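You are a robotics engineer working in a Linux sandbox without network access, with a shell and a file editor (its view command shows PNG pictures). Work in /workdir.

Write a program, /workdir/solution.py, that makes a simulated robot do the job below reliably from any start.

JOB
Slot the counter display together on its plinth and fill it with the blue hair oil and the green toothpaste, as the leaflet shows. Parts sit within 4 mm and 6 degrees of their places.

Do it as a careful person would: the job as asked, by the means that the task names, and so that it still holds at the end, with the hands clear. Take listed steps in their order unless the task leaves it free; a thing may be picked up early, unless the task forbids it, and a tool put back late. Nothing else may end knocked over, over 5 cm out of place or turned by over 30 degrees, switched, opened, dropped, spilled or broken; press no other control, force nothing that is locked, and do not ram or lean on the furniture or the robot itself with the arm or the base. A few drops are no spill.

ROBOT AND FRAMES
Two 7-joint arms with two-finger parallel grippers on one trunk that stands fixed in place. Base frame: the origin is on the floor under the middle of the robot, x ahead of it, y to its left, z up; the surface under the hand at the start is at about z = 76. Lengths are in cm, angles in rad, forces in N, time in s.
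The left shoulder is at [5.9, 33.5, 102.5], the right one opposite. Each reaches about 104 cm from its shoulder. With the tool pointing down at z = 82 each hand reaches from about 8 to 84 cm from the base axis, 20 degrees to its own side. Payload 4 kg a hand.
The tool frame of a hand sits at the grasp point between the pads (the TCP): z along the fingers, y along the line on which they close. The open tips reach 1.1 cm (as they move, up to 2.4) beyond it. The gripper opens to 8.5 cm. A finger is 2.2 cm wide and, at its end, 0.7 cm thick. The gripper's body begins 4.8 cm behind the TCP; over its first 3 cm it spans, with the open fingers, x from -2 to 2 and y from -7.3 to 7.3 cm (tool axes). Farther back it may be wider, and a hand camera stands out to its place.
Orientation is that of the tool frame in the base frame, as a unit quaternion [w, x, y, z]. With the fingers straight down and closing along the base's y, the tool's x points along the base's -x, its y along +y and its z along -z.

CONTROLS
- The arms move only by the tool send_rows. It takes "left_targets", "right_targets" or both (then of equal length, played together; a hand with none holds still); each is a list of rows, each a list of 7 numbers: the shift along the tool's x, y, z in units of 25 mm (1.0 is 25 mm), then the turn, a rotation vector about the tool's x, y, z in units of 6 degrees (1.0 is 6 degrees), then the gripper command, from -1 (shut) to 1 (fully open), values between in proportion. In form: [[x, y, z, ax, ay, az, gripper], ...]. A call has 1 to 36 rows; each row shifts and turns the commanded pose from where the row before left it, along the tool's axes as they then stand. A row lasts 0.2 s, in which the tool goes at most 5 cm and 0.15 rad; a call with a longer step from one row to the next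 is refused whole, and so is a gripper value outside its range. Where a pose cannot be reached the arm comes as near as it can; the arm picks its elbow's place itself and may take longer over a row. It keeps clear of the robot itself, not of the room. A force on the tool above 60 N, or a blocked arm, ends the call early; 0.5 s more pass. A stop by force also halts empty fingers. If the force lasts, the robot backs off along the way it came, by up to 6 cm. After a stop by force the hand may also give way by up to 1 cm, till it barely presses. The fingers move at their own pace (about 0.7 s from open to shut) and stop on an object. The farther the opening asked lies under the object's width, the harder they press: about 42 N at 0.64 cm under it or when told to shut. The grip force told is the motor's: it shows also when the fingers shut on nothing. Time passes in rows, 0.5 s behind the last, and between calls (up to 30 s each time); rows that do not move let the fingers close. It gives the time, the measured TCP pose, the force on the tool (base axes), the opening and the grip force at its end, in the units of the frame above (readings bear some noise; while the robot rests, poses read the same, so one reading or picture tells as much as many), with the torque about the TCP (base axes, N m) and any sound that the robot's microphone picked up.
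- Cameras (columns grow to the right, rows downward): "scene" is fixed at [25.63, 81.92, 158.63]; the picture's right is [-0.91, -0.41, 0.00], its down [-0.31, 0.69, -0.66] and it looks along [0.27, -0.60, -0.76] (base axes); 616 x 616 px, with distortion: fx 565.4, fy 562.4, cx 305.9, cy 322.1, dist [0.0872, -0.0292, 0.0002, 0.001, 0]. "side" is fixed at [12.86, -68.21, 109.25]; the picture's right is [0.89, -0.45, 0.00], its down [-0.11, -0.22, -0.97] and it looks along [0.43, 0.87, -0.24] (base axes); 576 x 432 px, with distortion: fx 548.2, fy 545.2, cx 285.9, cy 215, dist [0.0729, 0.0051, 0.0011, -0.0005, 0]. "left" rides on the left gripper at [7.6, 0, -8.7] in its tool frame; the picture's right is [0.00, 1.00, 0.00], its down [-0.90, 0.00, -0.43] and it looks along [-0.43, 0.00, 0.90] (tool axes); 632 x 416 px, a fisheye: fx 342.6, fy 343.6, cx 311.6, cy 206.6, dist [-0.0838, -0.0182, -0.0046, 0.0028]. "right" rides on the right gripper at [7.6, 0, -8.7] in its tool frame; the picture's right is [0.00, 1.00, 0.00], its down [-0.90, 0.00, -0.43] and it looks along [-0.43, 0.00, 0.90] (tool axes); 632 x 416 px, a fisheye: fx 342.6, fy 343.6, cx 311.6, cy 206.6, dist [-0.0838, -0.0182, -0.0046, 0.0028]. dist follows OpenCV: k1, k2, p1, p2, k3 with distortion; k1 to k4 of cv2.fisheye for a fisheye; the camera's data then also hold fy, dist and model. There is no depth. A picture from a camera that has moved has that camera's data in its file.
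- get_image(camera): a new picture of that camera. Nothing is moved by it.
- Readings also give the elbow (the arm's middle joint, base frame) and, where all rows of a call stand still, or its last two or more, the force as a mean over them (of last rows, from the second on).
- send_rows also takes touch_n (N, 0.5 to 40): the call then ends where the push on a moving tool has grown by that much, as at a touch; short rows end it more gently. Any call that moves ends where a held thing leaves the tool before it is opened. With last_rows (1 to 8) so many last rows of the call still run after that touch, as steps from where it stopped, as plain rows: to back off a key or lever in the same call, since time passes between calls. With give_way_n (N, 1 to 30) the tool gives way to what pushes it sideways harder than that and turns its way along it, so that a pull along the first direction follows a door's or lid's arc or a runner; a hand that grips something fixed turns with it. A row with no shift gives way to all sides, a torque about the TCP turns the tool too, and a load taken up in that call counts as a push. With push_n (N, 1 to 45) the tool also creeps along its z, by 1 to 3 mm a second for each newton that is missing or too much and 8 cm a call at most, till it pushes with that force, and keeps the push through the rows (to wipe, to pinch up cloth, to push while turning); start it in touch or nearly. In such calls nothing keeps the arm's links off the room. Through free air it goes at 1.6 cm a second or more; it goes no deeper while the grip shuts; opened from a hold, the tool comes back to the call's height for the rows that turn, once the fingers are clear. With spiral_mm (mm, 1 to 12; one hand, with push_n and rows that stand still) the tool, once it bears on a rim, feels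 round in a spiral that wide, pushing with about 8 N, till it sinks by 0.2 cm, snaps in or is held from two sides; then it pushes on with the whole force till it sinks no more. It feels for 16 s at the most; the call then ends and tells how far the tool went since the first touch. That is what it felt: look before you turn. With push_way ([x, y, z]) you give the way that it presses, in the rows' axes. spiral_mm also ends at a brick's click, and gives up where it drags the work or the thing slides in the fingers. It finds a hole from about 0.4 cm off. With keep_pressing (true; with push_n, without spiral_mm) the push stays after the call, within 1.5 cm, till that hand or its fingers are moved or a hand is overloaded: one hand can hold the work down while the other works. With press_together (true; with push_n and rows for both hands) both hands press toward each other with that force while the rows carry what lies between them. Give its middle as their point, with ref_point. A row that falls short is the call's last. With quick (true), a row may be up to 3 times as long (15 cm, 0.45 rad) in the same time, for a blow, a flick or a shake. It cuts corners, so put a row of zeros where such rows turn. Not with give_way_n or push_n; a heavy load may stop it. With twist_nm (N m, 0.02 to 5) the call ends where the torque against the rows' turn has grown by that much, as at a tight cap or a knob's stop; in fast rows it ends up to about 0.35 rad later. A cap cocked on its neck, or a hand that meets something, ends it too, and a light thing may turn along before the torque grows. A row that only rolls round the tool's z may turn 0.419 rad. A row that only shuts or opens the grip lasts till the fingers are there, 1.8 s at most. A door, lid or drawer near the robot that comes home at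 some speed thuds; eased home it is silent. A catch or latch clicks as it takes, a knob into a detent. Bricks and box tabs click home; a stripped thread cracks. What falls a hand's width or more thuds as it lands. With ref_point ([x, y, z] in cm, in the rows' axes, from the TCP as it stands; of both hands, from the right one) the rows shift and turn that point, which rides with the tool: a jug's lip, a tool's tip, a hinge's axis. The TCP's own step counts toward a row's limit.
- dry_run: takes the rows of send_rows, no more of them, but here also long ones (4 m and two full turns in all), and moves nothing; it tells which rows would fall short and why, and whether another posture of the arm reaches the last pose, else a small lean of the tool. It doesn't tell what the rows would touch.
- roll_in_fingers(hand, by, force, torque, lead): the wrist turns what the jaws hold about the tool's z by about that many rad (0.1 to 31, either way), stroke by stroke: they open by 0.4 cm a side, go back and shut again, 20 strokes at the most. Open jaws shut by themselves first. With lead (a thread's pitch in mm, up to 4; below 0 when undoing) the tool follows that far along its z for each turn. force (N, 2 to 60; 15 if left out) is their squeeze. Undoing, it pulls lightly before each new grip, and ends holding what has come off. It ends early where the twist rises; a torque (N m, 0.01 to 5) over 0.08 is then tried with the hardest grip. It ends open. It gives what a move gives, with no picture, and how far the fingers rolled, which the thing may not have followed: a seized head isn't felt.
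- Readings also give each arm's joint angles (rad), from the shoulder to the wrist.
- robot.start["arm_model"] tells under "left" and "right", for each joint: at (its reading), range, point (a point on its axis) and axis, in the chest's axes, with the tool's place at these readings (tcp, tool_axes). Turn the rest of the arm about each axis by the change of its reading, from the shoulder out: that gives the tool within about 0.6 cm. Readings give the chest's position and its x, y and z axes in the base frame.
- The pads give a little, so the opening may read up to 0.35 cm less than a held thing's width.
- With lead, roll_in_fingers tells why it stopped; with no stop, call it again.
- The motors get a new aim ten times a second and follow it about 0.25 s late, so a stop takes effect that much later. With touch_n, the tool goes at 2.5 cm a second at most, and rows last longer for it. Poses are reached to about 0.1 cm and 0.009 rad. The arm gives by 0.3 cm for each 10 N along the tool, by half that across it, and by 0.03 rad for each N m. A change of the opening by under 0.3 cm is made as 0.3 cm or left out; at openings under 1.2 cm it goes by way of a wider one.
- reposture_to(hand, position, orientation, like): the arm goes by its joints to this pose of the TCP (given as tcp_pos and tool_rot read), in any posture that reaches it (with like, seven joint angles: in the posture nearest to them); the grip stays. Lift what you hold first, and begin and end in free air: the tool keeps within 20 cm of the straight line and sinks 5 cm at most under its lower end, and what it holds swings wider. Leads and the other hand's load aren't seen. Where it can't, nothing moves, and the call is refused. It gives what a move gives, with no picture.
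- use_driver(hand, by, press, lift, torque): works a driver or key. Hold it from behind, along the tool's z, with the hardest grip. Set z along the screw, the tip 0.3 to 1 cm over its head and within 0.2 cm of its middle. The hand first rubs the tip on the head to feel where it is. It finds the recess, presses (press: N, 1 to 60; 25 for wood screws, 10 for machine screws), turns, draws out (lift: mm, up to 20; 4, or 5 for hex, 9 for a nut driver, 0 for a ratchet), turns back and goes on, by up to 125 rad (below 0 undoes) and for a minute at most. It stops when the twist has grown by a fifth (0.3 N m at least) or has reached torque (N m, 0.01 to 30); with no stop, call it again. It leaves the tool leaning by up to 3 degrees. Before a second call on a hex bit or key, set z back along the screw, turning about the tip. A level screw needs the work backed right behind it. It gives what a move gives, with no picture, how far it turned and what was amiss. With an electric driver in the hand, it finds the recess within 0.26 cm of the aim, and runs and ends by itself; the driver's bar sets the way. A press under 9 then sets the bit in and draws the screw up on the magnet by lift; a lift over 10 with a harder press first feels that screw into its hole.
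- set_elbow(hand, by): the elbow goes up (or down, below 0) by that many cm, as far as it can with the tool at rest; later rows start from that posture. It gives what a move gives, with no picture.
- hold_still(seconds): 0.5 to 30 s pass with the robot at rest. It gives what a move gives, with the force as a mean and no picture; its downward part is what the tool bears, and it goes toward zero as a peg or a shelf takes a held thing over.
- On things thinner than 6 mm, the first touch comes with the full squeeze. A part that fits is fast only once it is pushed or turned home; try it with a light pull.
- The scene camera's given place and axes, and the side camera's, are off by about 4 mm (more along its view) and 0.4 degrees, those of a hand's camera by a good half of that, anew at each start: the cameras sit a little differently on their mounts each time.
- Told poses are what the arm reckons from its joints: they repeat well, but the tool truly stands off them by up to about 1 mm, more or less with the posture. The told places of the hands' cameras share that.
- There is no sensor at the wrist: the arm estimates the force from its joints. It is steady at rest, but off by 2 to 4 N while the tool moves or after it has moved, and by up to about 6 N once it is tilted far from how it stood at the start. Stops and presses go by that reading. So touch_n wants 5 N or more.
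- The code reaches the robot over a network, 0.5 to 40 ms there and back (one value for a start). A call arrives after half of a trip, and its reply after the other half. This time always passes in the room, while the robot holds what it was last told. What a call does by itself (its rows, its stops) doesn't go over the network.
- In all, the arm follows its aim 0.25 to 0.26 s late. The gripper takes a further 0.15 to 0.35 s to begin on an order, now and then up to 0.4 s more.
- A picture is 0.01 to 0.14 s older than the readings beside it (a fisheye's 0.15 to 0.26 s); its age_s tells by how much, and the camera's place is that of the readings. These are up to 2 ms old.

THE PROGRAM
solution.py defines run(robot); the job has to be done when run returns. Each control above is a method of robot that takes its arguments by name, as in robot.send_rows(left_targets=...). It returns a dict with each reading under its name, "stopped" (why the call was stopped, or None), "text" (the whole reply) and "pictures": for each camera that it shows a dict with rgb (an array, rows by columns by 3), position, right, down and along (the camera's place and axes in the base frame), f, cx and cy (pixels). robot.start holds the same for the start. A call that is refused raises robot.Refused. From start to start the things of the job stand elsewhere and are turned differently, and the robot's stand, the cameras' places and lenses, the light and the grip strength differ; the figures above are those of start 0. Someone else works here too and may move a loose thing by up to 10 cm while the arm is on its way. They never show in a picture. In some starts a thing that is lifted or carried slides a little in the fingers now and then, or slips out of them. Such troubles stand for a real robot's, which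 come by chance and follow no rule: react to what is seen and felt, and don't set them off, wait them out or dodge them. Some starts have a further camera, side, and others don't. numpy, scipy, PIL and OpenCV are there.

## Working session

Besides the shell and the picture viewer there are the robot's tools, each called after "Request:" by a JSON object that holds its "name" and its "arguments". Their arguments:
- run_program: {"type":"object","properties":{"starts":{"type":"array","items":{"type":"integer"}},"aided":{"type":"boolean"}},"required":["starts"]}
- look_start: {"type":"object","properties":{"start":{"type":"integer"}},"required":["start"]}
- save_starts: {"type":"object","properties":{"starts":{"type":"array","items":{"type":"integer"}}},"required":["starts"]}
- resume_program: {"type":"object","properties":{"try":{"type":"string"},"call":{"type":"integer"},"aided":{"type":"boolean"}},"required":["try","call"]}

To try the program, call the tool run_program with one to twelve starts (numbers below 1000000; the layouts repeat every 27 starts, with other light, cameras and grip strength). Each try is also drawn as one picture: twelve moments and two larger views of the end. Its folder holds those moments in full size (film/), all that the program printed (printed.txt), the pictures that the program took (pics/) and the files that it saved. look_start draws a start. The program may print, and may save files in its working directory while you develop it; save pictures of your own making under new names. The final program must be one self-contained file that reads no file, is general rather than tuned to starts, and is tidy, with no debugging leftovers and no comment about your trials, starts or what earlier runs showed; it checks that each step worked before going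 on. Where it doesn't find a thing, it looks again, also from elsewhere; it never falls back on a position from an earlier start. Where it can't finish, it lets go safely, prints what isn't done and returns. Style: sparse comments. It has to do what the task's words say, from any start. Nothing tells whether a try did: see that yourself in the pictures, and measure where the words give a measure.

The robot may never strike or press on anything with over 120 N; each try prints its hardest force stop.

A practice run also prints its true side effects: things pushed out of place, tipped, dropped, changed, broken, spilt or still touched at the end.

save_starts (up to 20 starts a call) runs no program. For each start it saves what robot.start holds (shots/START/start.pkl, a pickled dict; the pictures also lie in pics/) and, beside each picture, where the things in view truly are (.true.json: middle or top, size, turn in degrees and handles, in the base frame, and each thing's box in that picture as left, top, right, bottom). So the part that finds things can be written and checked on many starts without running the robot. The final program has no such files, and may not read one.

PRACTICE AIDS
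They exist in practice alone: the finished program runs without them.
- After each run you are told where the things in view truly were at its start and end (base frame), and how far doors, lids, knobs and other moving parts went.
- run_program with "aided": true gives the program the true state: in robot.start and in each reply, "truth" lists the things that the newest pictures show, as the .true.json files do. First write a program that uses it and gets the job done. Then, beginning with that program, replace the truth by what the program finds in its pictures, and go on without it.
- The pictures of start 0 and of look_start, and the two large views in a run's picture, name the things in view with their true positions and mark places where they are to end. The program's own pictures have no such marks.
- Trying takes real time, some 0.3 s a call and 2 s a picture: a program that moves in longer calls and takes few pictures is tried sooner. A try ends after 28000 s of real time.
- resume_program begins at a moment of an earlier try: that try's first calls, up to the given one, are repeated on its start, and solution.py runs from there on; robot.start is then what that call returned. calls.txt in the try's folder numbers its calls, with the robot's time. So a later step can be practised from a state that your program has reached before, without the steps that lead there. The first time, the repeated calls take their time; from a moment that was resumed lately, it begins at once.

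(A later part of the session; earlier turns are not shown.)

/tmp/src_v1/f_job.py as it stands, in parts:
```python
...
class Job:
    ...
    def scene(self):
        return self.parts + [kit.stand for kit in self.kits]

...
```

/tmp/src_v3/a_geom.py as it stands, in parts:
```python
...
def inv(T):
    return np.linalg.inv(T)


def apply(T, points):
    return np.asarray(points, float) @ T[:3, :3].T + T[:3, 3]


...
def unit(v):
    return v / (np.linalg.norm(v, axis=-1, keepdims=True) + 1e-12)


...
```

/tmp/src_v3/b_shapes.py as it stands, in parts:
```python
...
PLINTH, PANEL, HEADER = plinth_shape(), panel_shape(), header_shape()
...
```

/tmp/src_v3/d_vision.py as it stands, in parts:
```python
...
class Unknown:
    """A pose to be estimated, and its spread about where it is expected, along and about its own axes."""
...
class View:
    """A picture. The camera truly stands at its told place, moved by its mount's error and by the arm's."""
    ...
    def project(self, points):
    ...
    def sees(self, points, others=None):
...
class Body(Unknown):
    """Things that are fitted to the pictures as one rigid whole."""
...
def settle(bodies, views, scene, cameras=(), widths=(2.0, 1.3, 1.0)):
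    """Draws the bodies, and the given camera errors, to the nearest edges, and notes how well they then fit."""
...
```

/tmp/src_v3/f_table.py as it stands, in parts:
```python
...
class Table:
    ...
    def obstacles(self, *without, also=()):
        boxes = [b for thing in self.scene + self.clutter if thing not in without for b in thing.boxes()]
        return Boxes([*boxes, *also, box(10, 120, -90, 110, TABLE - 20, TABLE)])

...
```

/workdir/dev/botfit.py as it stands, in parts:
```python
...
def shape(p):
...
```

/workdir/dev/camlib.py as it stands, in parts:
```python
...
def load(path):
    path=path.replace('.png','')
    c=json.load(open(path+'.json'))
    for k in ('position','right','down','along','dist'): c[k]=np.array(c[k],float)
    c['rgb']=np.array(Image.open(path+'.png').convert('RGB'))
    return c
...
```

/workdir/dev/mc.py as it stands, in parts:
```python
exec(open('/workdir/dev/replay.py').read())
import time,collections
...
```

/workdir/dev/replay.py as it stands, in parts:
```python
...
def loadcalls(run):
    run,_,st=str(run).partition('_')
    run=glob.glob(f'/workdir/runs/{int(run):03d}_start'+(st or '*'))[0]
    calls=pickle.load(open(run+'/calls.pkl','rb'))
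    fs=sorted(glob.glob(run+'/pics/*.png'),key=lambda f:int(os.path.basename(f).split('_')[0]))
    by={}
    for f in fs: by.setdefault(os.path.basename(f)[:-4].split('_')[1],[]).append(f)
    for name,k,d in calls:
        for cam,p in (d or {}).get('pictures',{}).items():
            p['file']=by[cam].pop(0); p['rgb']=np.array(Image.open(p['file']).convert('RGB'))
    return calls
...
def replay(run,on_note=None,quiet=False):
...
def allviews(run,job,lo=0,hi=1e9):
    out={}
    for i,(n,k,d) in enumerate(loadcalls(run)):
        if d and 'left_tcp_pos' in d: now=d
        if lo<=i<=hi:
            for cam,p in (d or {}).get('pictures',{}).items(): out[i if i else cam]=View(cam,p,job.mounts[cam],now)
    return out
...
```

```bash
cd /workdir && cat > dev/snaps.py <<'E'
exec(open('/workdir/dev/replay.py').read())
RUNS=[f'13_{s}' for s in (28,31,36,37,39,40,41,53)]
def snaps(run,want=lambda s,tb:True):
    calls=loadcalls(run); nows=[]
    for name,_,c in calls:
        if c and 'left_tcp_pos' in c: now=c
        nows.append(now)
    for s in pickle.load(open(f'/tmp/snap/{run}.pkl','rb')):
        tb=Table()
        for t,T in zip(tb.scene,s['T']): t.T=T
        tb.placed={tb.scene[i]:v for i,v in s['placed'].items()}
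        s['thing']=s['hold'] and tb.scene[s['hold'][1]]
        if tb.plinth.T is None or not want(s,tb): continue
        mounts={n:Unknown(T,np.repeat([.25,.005],3)) for n,T in s['mounts'].items()}
        vs=[View(cam,calls[i][2]['pictures'][cam],mounts[cam],nows[i]) for i,cam in s['views']]
        s['now']=nows[s['views'][0][0]]; s['mountobj']=mounts
        if isinstance(s['truth'],dict): s['truth']=s['truth']['things']
        yield s,tb,vs
E
cat > /tmp/t.py <<'E'
exec(open('/workdir/dev/snaps.py').read())
k=60; y,z=np.meshgrid(np.arange(-6.5,6.5,1/k),np.arange(17,3,-1/k)); acc=np.zeros(y.shape); wt=np.zeros(y.shape)+1e-6; cnt=0
for run in RUNS:
    for s,tb,vs in snaps(run,lambda s,tb:s['why'] in('inspect','leave') and len(tb.placed)<3):
        for v in vs:
            for p in tb.panels:
                e=apply(inv(p.T),v.T[:3,3])-[0,0,7]
                if abs(unit(e)[0])<.6 or np.linalg.norm(e)>36: continue
                b=Body([p],[.1,.2,.2,.02,.01,.01]); settle([b],[v],tb.scene)
                if b.support<.75: continue
                # silhouette of top edges = far face
                P=apply(p.T,np.dstack([0*y-np.sign(e[0])*.3,y,z])); uv,_=v.project(P)
                seen=cv2.resize(np.float32(v.sees(P[::12,::12],tb.obstacles(p))[1]),y.shape[::-1])>.99
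                im=cv2.remap(v.data['rgb'].astype(np.float32),*uv.astype(np.float32).transpose(2,0,1),cv2.INTER_CUBIC)
                g=np.sqrt(sum((cv2.Scharr(im,-1,a,1-a)**2).sum(-1) for a in (0,1))); g/=np.percentile(g,99)
                acc+=np.minimum(g,1)*seen; wt+=seen; cnt+=1
print(cnt); a=acc/wt; im=np.dstack([np.uint8(np.clip(a/np.percentile(a,99.5),0,1)*255)]*3).copy()
for p in PANEL.points: cv2.circle(im,(int(round((p[1]+6.5)*k)),int(round((17-p[2])*k))),1,(255,0,0),-1)
Image.fromarray(im).save('/tmp/o.png')
E
time python3 /tmp/t.py
```

```text
62
real	0m33.512s
user	0m32.995s
sys	0m1.180s
```

View /tmp/o.png

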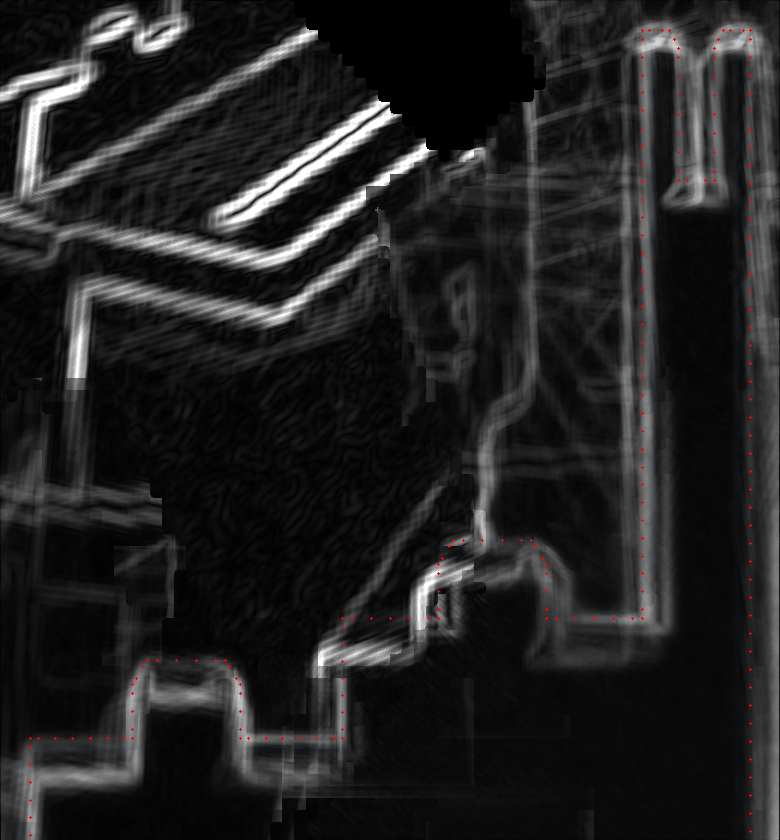

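```bash
cd /workdir && wc src/*.py && cat build.sh && cat src/a_geom.py src/b_shapes.py
```

```text
  140   569  4377 src/a_geom.py
  129  1116  7048 src/b_shapes.py
   43   268  1747 src/c_hand.py
  378  2502 20607 src/d_vision.py
  134   709  5491 src/e_arms.py
  257  1736 14244 src/f_table.py
  173  1528 10423 src/g_plan.py
  543  3237 30221 src/h_job.py
 1797 11665 94158 total
#!/bin/bash
# ./build.sh            final build (note lines stripped)
# ./build.sh dev [DROPS] [SEED]  e.g. ./build.sh dev "dict(side=.5,yellow=1,red=1,toothpaste=.4,hair=.4,header=1)"
cd /workdir
if [ "$1" = dev ]; then cat src/*.py dev/hook.py > solution.py; echo "_DROP=${2:-dict()}; _SEED=${3:-0}" >> solution.py
else cat src/*.py | grep -vE '^ *note\(' > solution.py; fi
python3 -c "import solution" && wc -l solution.py
"""Builds the counter display and fills it, in the leaflet's order. Lengths are in cm, angles in rad."""
import copy
import itertools
from collections import namedtuple
from functools import cached_property, lru_cache, partial

import cv2
import numpy as np
from scipy import ndimage, signal
from scipy.spatial.transform import Rotation

TABLE = 76.0
HANDS = ("left", "right")
X, Y, Z = np.eye(3)
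DEG = np.pi / 180


class Trouble(Exception):
    """A step went wrong; the thing, if given, may not be where it was last seen."""

    def __init__(self, words, thing=None):
        super().__init__(words)
        self.thing = thing


# ---------------------------------------------------------------- poses

def rot(vector):
    return cv2.Rodrigues(np.asarray(vector, float))[0]


def rotvec(matrix):
    return Rotation.from_matrix(matrix[:3, :3]).as_rotvec()


def pose(position=(0, 0, 0), rotation=np.eye(3)):
    T = np.eye(4)
    T[:3, :3], T[:3, 3] = rotation, position
    return T


def inv(T):
    return np.linalg.inv(T)


def apply(T, points):
    return np.asarray(points, float) @ T[:3, :3].T + T[:3, 3]


def shifted(T, by):
    return pose(T[:3, 3] + by, T[:3, :3])


def nudge(six):
    return pose(six[:3], rot(six[3:]))


def offset(A, B):
    D = inv(A) @ B
    return np.r_[D[:3, 3], rotvec(D)]


def apart(A, B):
    d = offset(A, B)
    return np.linalg.norm(d[:3]), np.linalg.norm(d[3:])


def unit(v):
    return v / (np.linalg.norm(v, axis=-1, keepdims=True) + 1e-12)


def wrap(angle):
    return (angle + np.pi) % (2 * np.pi) - np.pi


def heading(v):
    return np.arctan2(v[1], v[0])


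class Boxes:
    """Oriented boxes, for lines of sight and for clearances."""

    def __init__(self, items):
        items = list(items)
        self.R = np.array([T[:3, :3] for T, _ in items], np.float32).reshape(-1, 3, 3)
        self.centre = np.array([T[:3, 3] for T, _ in items], np.float32).reshape(-1, 3)
        self.half = np.array([h for _, h in items], np.float32).reshape(-1, 3)

    def hit(self, eye, points, grow=0.0):
        """The share of the way from the eye to each point at which the first box is met, or 1."""
        if not len(self.half) or not len(points):
            return np.ones(len(points), np.float32)
        origin = ((eye - self.centre)[:, None] @ self.R).astype(np.float32)
        step = 1 / ((points - eye).astype(np.float32) @ self.R + 1e-9)
        middle, spread = -origin * step, (self.half[:, None] + grow) * np.abs(step)
        lo, hi = middle - spread, middle + spread
        enter = np.maximum(np.maximum(lo[..., 0], lo[..., 1]), lo[..., 2])
        leave = np.minimum(np.minimum(hi[..., 0], hi[..., 1]), hi[..., 2])
        return np.where((enter < leave) & (enter < 1) & (enter > 0), enter, 1).min(0)

    def hide(self, eye, points, grow=0.0):
        return self.hit(eye, points, grow) < 1

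    def gap(self, points, limit=6.0):
        lo, hi = points.min(0), points.max(0)
        span = (np.abs(self.R) @ self.half[..., None])[..., 0] + limit
        near = ((self.centre + span > lo) & (self.centre - span < hi)).all(1)
        if not near.any():
            return limit
        q = np.abs((points.astype(np.float32) - self.centre[near, None]) @ self.R[near]) - self.half[near, None]
        inside = np.minimum(np.maximum(np.maximum(q[..., 0], q[..., 1]), q[..., 2]), 0)
        out = np.maximum(q, 0)
        return min(limit, float((np.sqrt(np.einsum("bpk,bpk->bp", out, out)) + inside).min()))


def box(x0, x1, y0, y1, z0, z1):
    lo, hi = np.array([x0, y0, z0], float), np.array([x1, y1, z1], float)
    return pose((lo + hi) / 2), np.abs(hi - lo) / 2


def beam(a, b, half_x, half_y):
    a, b = np.asarray(a, float), np.asarray(b, float)
    z = unit(b - a)
    y = unit(np.cross(z, X if abs(z[0]) < 0.9 else Y))
    return pose((a + b) / 2, np.c_[np.cross(y, z), y, z]), np.array([half_x, half_y, np.linalg.norm(b - a) / 2])


def moved(T, boxes):
    return [(T @ B, half) for B, half in boxes]


def lattice(boxes, step, inset=0.0, shell=False):
    out = []
    for T, half in boxes:
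        half = np.maximum(half - inset, 0)
        axes = [np.linspace(-h, h, int(np.ceil(2 * h / step)) + 1) for h in half]
        grid = np.stack(np.meshgrid(*axes), -1).reshape(-1, 3)
        out.append(apply(T, grid[(np.abs(grid) > half - 1e-6).any(1)] if shell else grid))
    return np.vstack(out)


# ---------------------------------------------------------------- the parts; each has its origin in the middle of its foot

SPAN = 10.8                       # grooves, shelf slots and header notches, from the middle
PITCH = 3.8
PLINTH_TOP, GROOVE_FLOOR = 2.2, 0.6
RED_TAB, YELLOW_TAB, FORK = (-3.4, 4.7), (1.7, 6.7), (5.1, 14.0)    # y and z of the seats on a side panel
NOTCH = 1.5


def prism(loops, axis, lo, hi):
    """Edges of an extruded outline (anticlockwise) with holes (clockwise): ends, face normals, sharpness."""
    w, u, v = np.roll(np.eye(3), -axis, 0)
    edges = []
    for loop in loops:
        corners = np.array([a * u + b * v for a, b in loop])
        ends = np.roll(corners, -1, 0)
        normals = unit(np.cross(ends - corners, w))
        for a, b, n, before in zip(corners, ends, normals, np.roll(normals, 1, 0)):
            edges += [(a + lo * w, b + lo * w, n, -w, True), (a + hi * w, b + hi * w, n, w, True),
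                      (a + lo * w, a + hi * w, n, before, n @ before < 0.6)]
    return edges


def oblong(x, y, length, width, radius=0.0):
    loop = []
    for k, (sx, sy) in enumerate(((1, 1), (-1, 1), (-1, -1), (1, -1))):
        for a in (k + np.linspace(0, 1, 3 if radius else 1)) * np.pi / 2:
            loop.append((x + sx * (length / 2 - radius) + radius * np.cos(a),
                         y + sy * (width / 2 - radius) + radius * np.sin(a)))
    return loop


def loft(sections, sides=24):
    """Edges of a smooth body through sections of (height, half length, half width, squareness)."""
    a = (np.arange(sides) + 0.5) * 2 * np.pi / sides
    c, s = np.cos(a), np.sin(a)
    rings = [np.c_[rx * np.sign(c) * np.abs(c) ** (2 / e), ry * np.sign(s) * np.abs(s) ** (2 / e), np.full(sides, z)]
             for z, rx, ry, e in sections]
    normals = [unit(np.cross(np.roll(low, -1, 0) - low, high - low)) for low, high in zip(rings, rings[1:])]
    edges = [(low[i], high[i], n[i], n[i - 1], False) for low, high, n in zip(rings, rings[1:], normals) for i in range(sides)]
    for ring, below, above in zip(rings, [[-Z] * sides] + normals, normals + [[Z] * sides]):
        edges += [(ring[i - 1], ring[i], below[i - 1], above[i - 1], below[i - 1] @ above[i - 1] < 0.2) for i in range(sides)]
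    return edges


class Shape:
    """Prints are edges at which the colour ends within a face; it lies to their right."""

    def __init__(self, colour, edges, boxes, patches=None, prints=(), step=0.3):
        rows = []
        for k, (a, b, n1, n2, sharp) in enumerate([*edges, *prints]):
            count = max(1, int(round(np.linalg.norm(b - a) / step)))
            rows += [np.r_[a + (b - a) * (i + 0.5) / count, (b - a) / count, n1, n2, sharp, k >= len(edges)] for i in range(count)]
        rows = np.array(rows)
        self.points, self.along, self.n1, self.n2 = (rows[:, i:i + 3] for i in (0, 3, 6, 9))
        self.sharp, self.printed = rows[:, 12:].T > 0
        self.outward = np.where(self.printed[:, None], np.cross(self.n1, self.along), self.n1 + self.n2)
        self.colour, self.boxes, self.solid = colour, boxes, Boxes(boxes)
        self.paint = np.random.default_rng(0).permutation(lattice(patches or boxes, 0.7, inset=0.3))
        self.hull = lattice(boxes, 1.0, shell=True)
        self.lo, self.hi = self.hull.min(0), self.hull.max(0)
        self.middle, self.axis = (self.lo + self.hi) / 2, np.eye(3)[np.argmax(self.hi - self.lo)]


class Bulk:
    """Something that only hides and obstructs."""
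    colour = None

    def __init__(self, *boxes):
        self.boxes = list(boxes)


def plinth_shape():
    edges = prism([oblong(0, 0, 25, 15)], 2, 0, PLINTH_TOP)
    for x in (-SPAN, SPAN):
        edges += prism([oblong(x, 0, 0.9, 12.4)[::-1]], 2, GROOVE_FLOOR, PLINTH_TOP)[1::3]
    return Shape("wood", edges, [box(-12.5, 12.5, -7.5, 7.5, 0, PLINTH_TOP)],
                 [box(-10, 10, -7.3, 7.3, PLINTH_TOP, PLINTH_TOP)], step=0.4)


def panel_shape():
    def tab(y, z):
        return [(y + 0.9, z), (y + 0.9, z + 0.9), (y + 0.65, z + 1.3), (y - 0.65, z + 1.3), (y - 0.9, z + 0.9), (y - 0.9, z)]

    low, high = RED_TAB[1], YELLOW_TAB[1]
    outline = [(-6, 0), (6, 0), (6, 16.5), (5.55, 16.5), (5.4, 16.2), (5.4, FORK[1]), (4.8, FORK[1]), (4.8, 16.2), (4.65, 16.5),
               (4.2, 16.5), (4.2, high), *tab(*YELLOW_TAB), (-0.8, high), (-0.8, low), *tab(*RED_TAB), (-6, low)]
    blocks = [(-6, 6, 0, low), (-0.8, 6, low, high), (4.2, 6, high, FORK[1]), (4.2, 4.6, FORK[1], 16.5), (5.6, 6, FORK[1], 16.5)]
    blocks += [(y - 0.75, y + 0.75, z, z + 1.2) for y, z in (RED_TAB, YELLOW_TAB)]
    return Shape("navy", prism([outline], 0, -0.3, 0.3), [box(-0.3, 0.3, *b) for b in blocks])


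def shelf_shape(colour, length, width, radius):
    holes = [(-SPAN, 0.95, 2.12, 0)] + [(i * PITCH, length, width, radius) for i in range(-2, 3)] + [(SPAN, 0.95, 2.12, 0)]
    loops = [oblong(0, 0, 24, 4.4)] + [oblong(x, 0, *size)[::-1] for x, *size in holes]
    cuts = [-12] + [x + s * l / 2 for x, l, _, _ in holes for s in (-1, 1)] + [12]
    boxes = [box(-12, 12, s * width / 2, s * 2.2, 0, 0.5) for s in (-1, 1)]
    boxes += [box(a, b, -width / 2 - 0.1, width / 2 + 0.1, 0, 0.5) for a, b in zip(cuts[::2], cuts[1::2])]
    return Shape(colour, prism(loops, 2, 0, 0.5), boxes)


def header_shape():
    def notch(x):
        return [(x - 0.6, 0), (x - 0.4, 0.6), (x - 0.4, NOTCH), (x + 0.4, NOTCH), (x + 0.4, 0.6), (x + 0.6, 0)]

    outline = [(-12.5, 0), *notch(-SPAN), *notch(SPAN), (12.5, 0), (12.5, 7.5), (-12.5, 7.5)]
    blocks = [(-12.5, 12.5, NOTCH, 7.5), (-10.1, 10.1, 0, NOTCH), (-12.5, -11.5, 0, NOTCH), (11.5, 12.5, 0, NOTCH)]
    return Shape("navy", prism([[(z, x) for x, z in outline[::-1]]], 1, -0.2, 0.2),
                 [box(a, b, -0.2, 0.2, c, d) for a, b, c, d in blocks])


def bottle_shape():
    body = loft([(0, 1.12, 0.75, 3.3), (0.55, 1.33, 0.93, 3.3), (6.5, 1.33, 0.93, 3.3), (7.3, 1.06, 0.82, 2.8), (8.6, 0.5, 0.48, 2)])
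    edges = [edge for edge in body if edge[0][2] < 8] + loft([(8.62, 0.78, 0.78, 2), (10.55, 0.78, 0.78, 2)])
    label = [(x, 0.93 * (1 - abs(x / 1.33) ** 3.3) ** 0.3, z) for z, s in ((0.9, 1.02), (5.75, -1.02)) for x in np.linspace(-s, s, 5)]
    prints = [(a, b, s * Y, s * Y, True) for s in (-1, 1) for corners in [np.multiply(label, [s, s, 1])]
              for a, b in zip(corners, np.roll(corners, 1, 0))]
    boxes = [box(-1.27, 1.27, -0.4, 0.4, 0.6, 6.4), box(-0.9, 0.9, -0.82, 0.82, 0.5, 6.6), box(-0.35, 0.35, -0.35, 0.35, 0, 9),
             box(-0.53, 0.53, -0.53, 0.53, 8.62, 10.5)]
    patches = [box(-0.9, 0.9, -0.7, 0.7, 5.9, 8.1), box(-1.2, 1.2, -0.7, 0.7, 0, 1), *(box(s, 1.3 * s, -0.4, 0.4, 1, 6) for s in (-1, 1))]
    return Shape("blue", edges, boxes, patches, prints, step=0.2)


PLINTH, PANEL, HEADER = plinth_shape(), panel_shape(), header_shape()
YELLOW, RED = shelf_shape("yellow", 2.45, 2.22, 0), shelf_shape("red", 3.05, 2.25, 0.5)
CARTON = Shape("green", prism([oblong(0, 0, 2.1, 1.9)], 2, 0, 11), [box(-1.05, 1.05, -0.95, 0.95, 0, 11)], step=0.2)
BOTTLE = bottle_shape()
```

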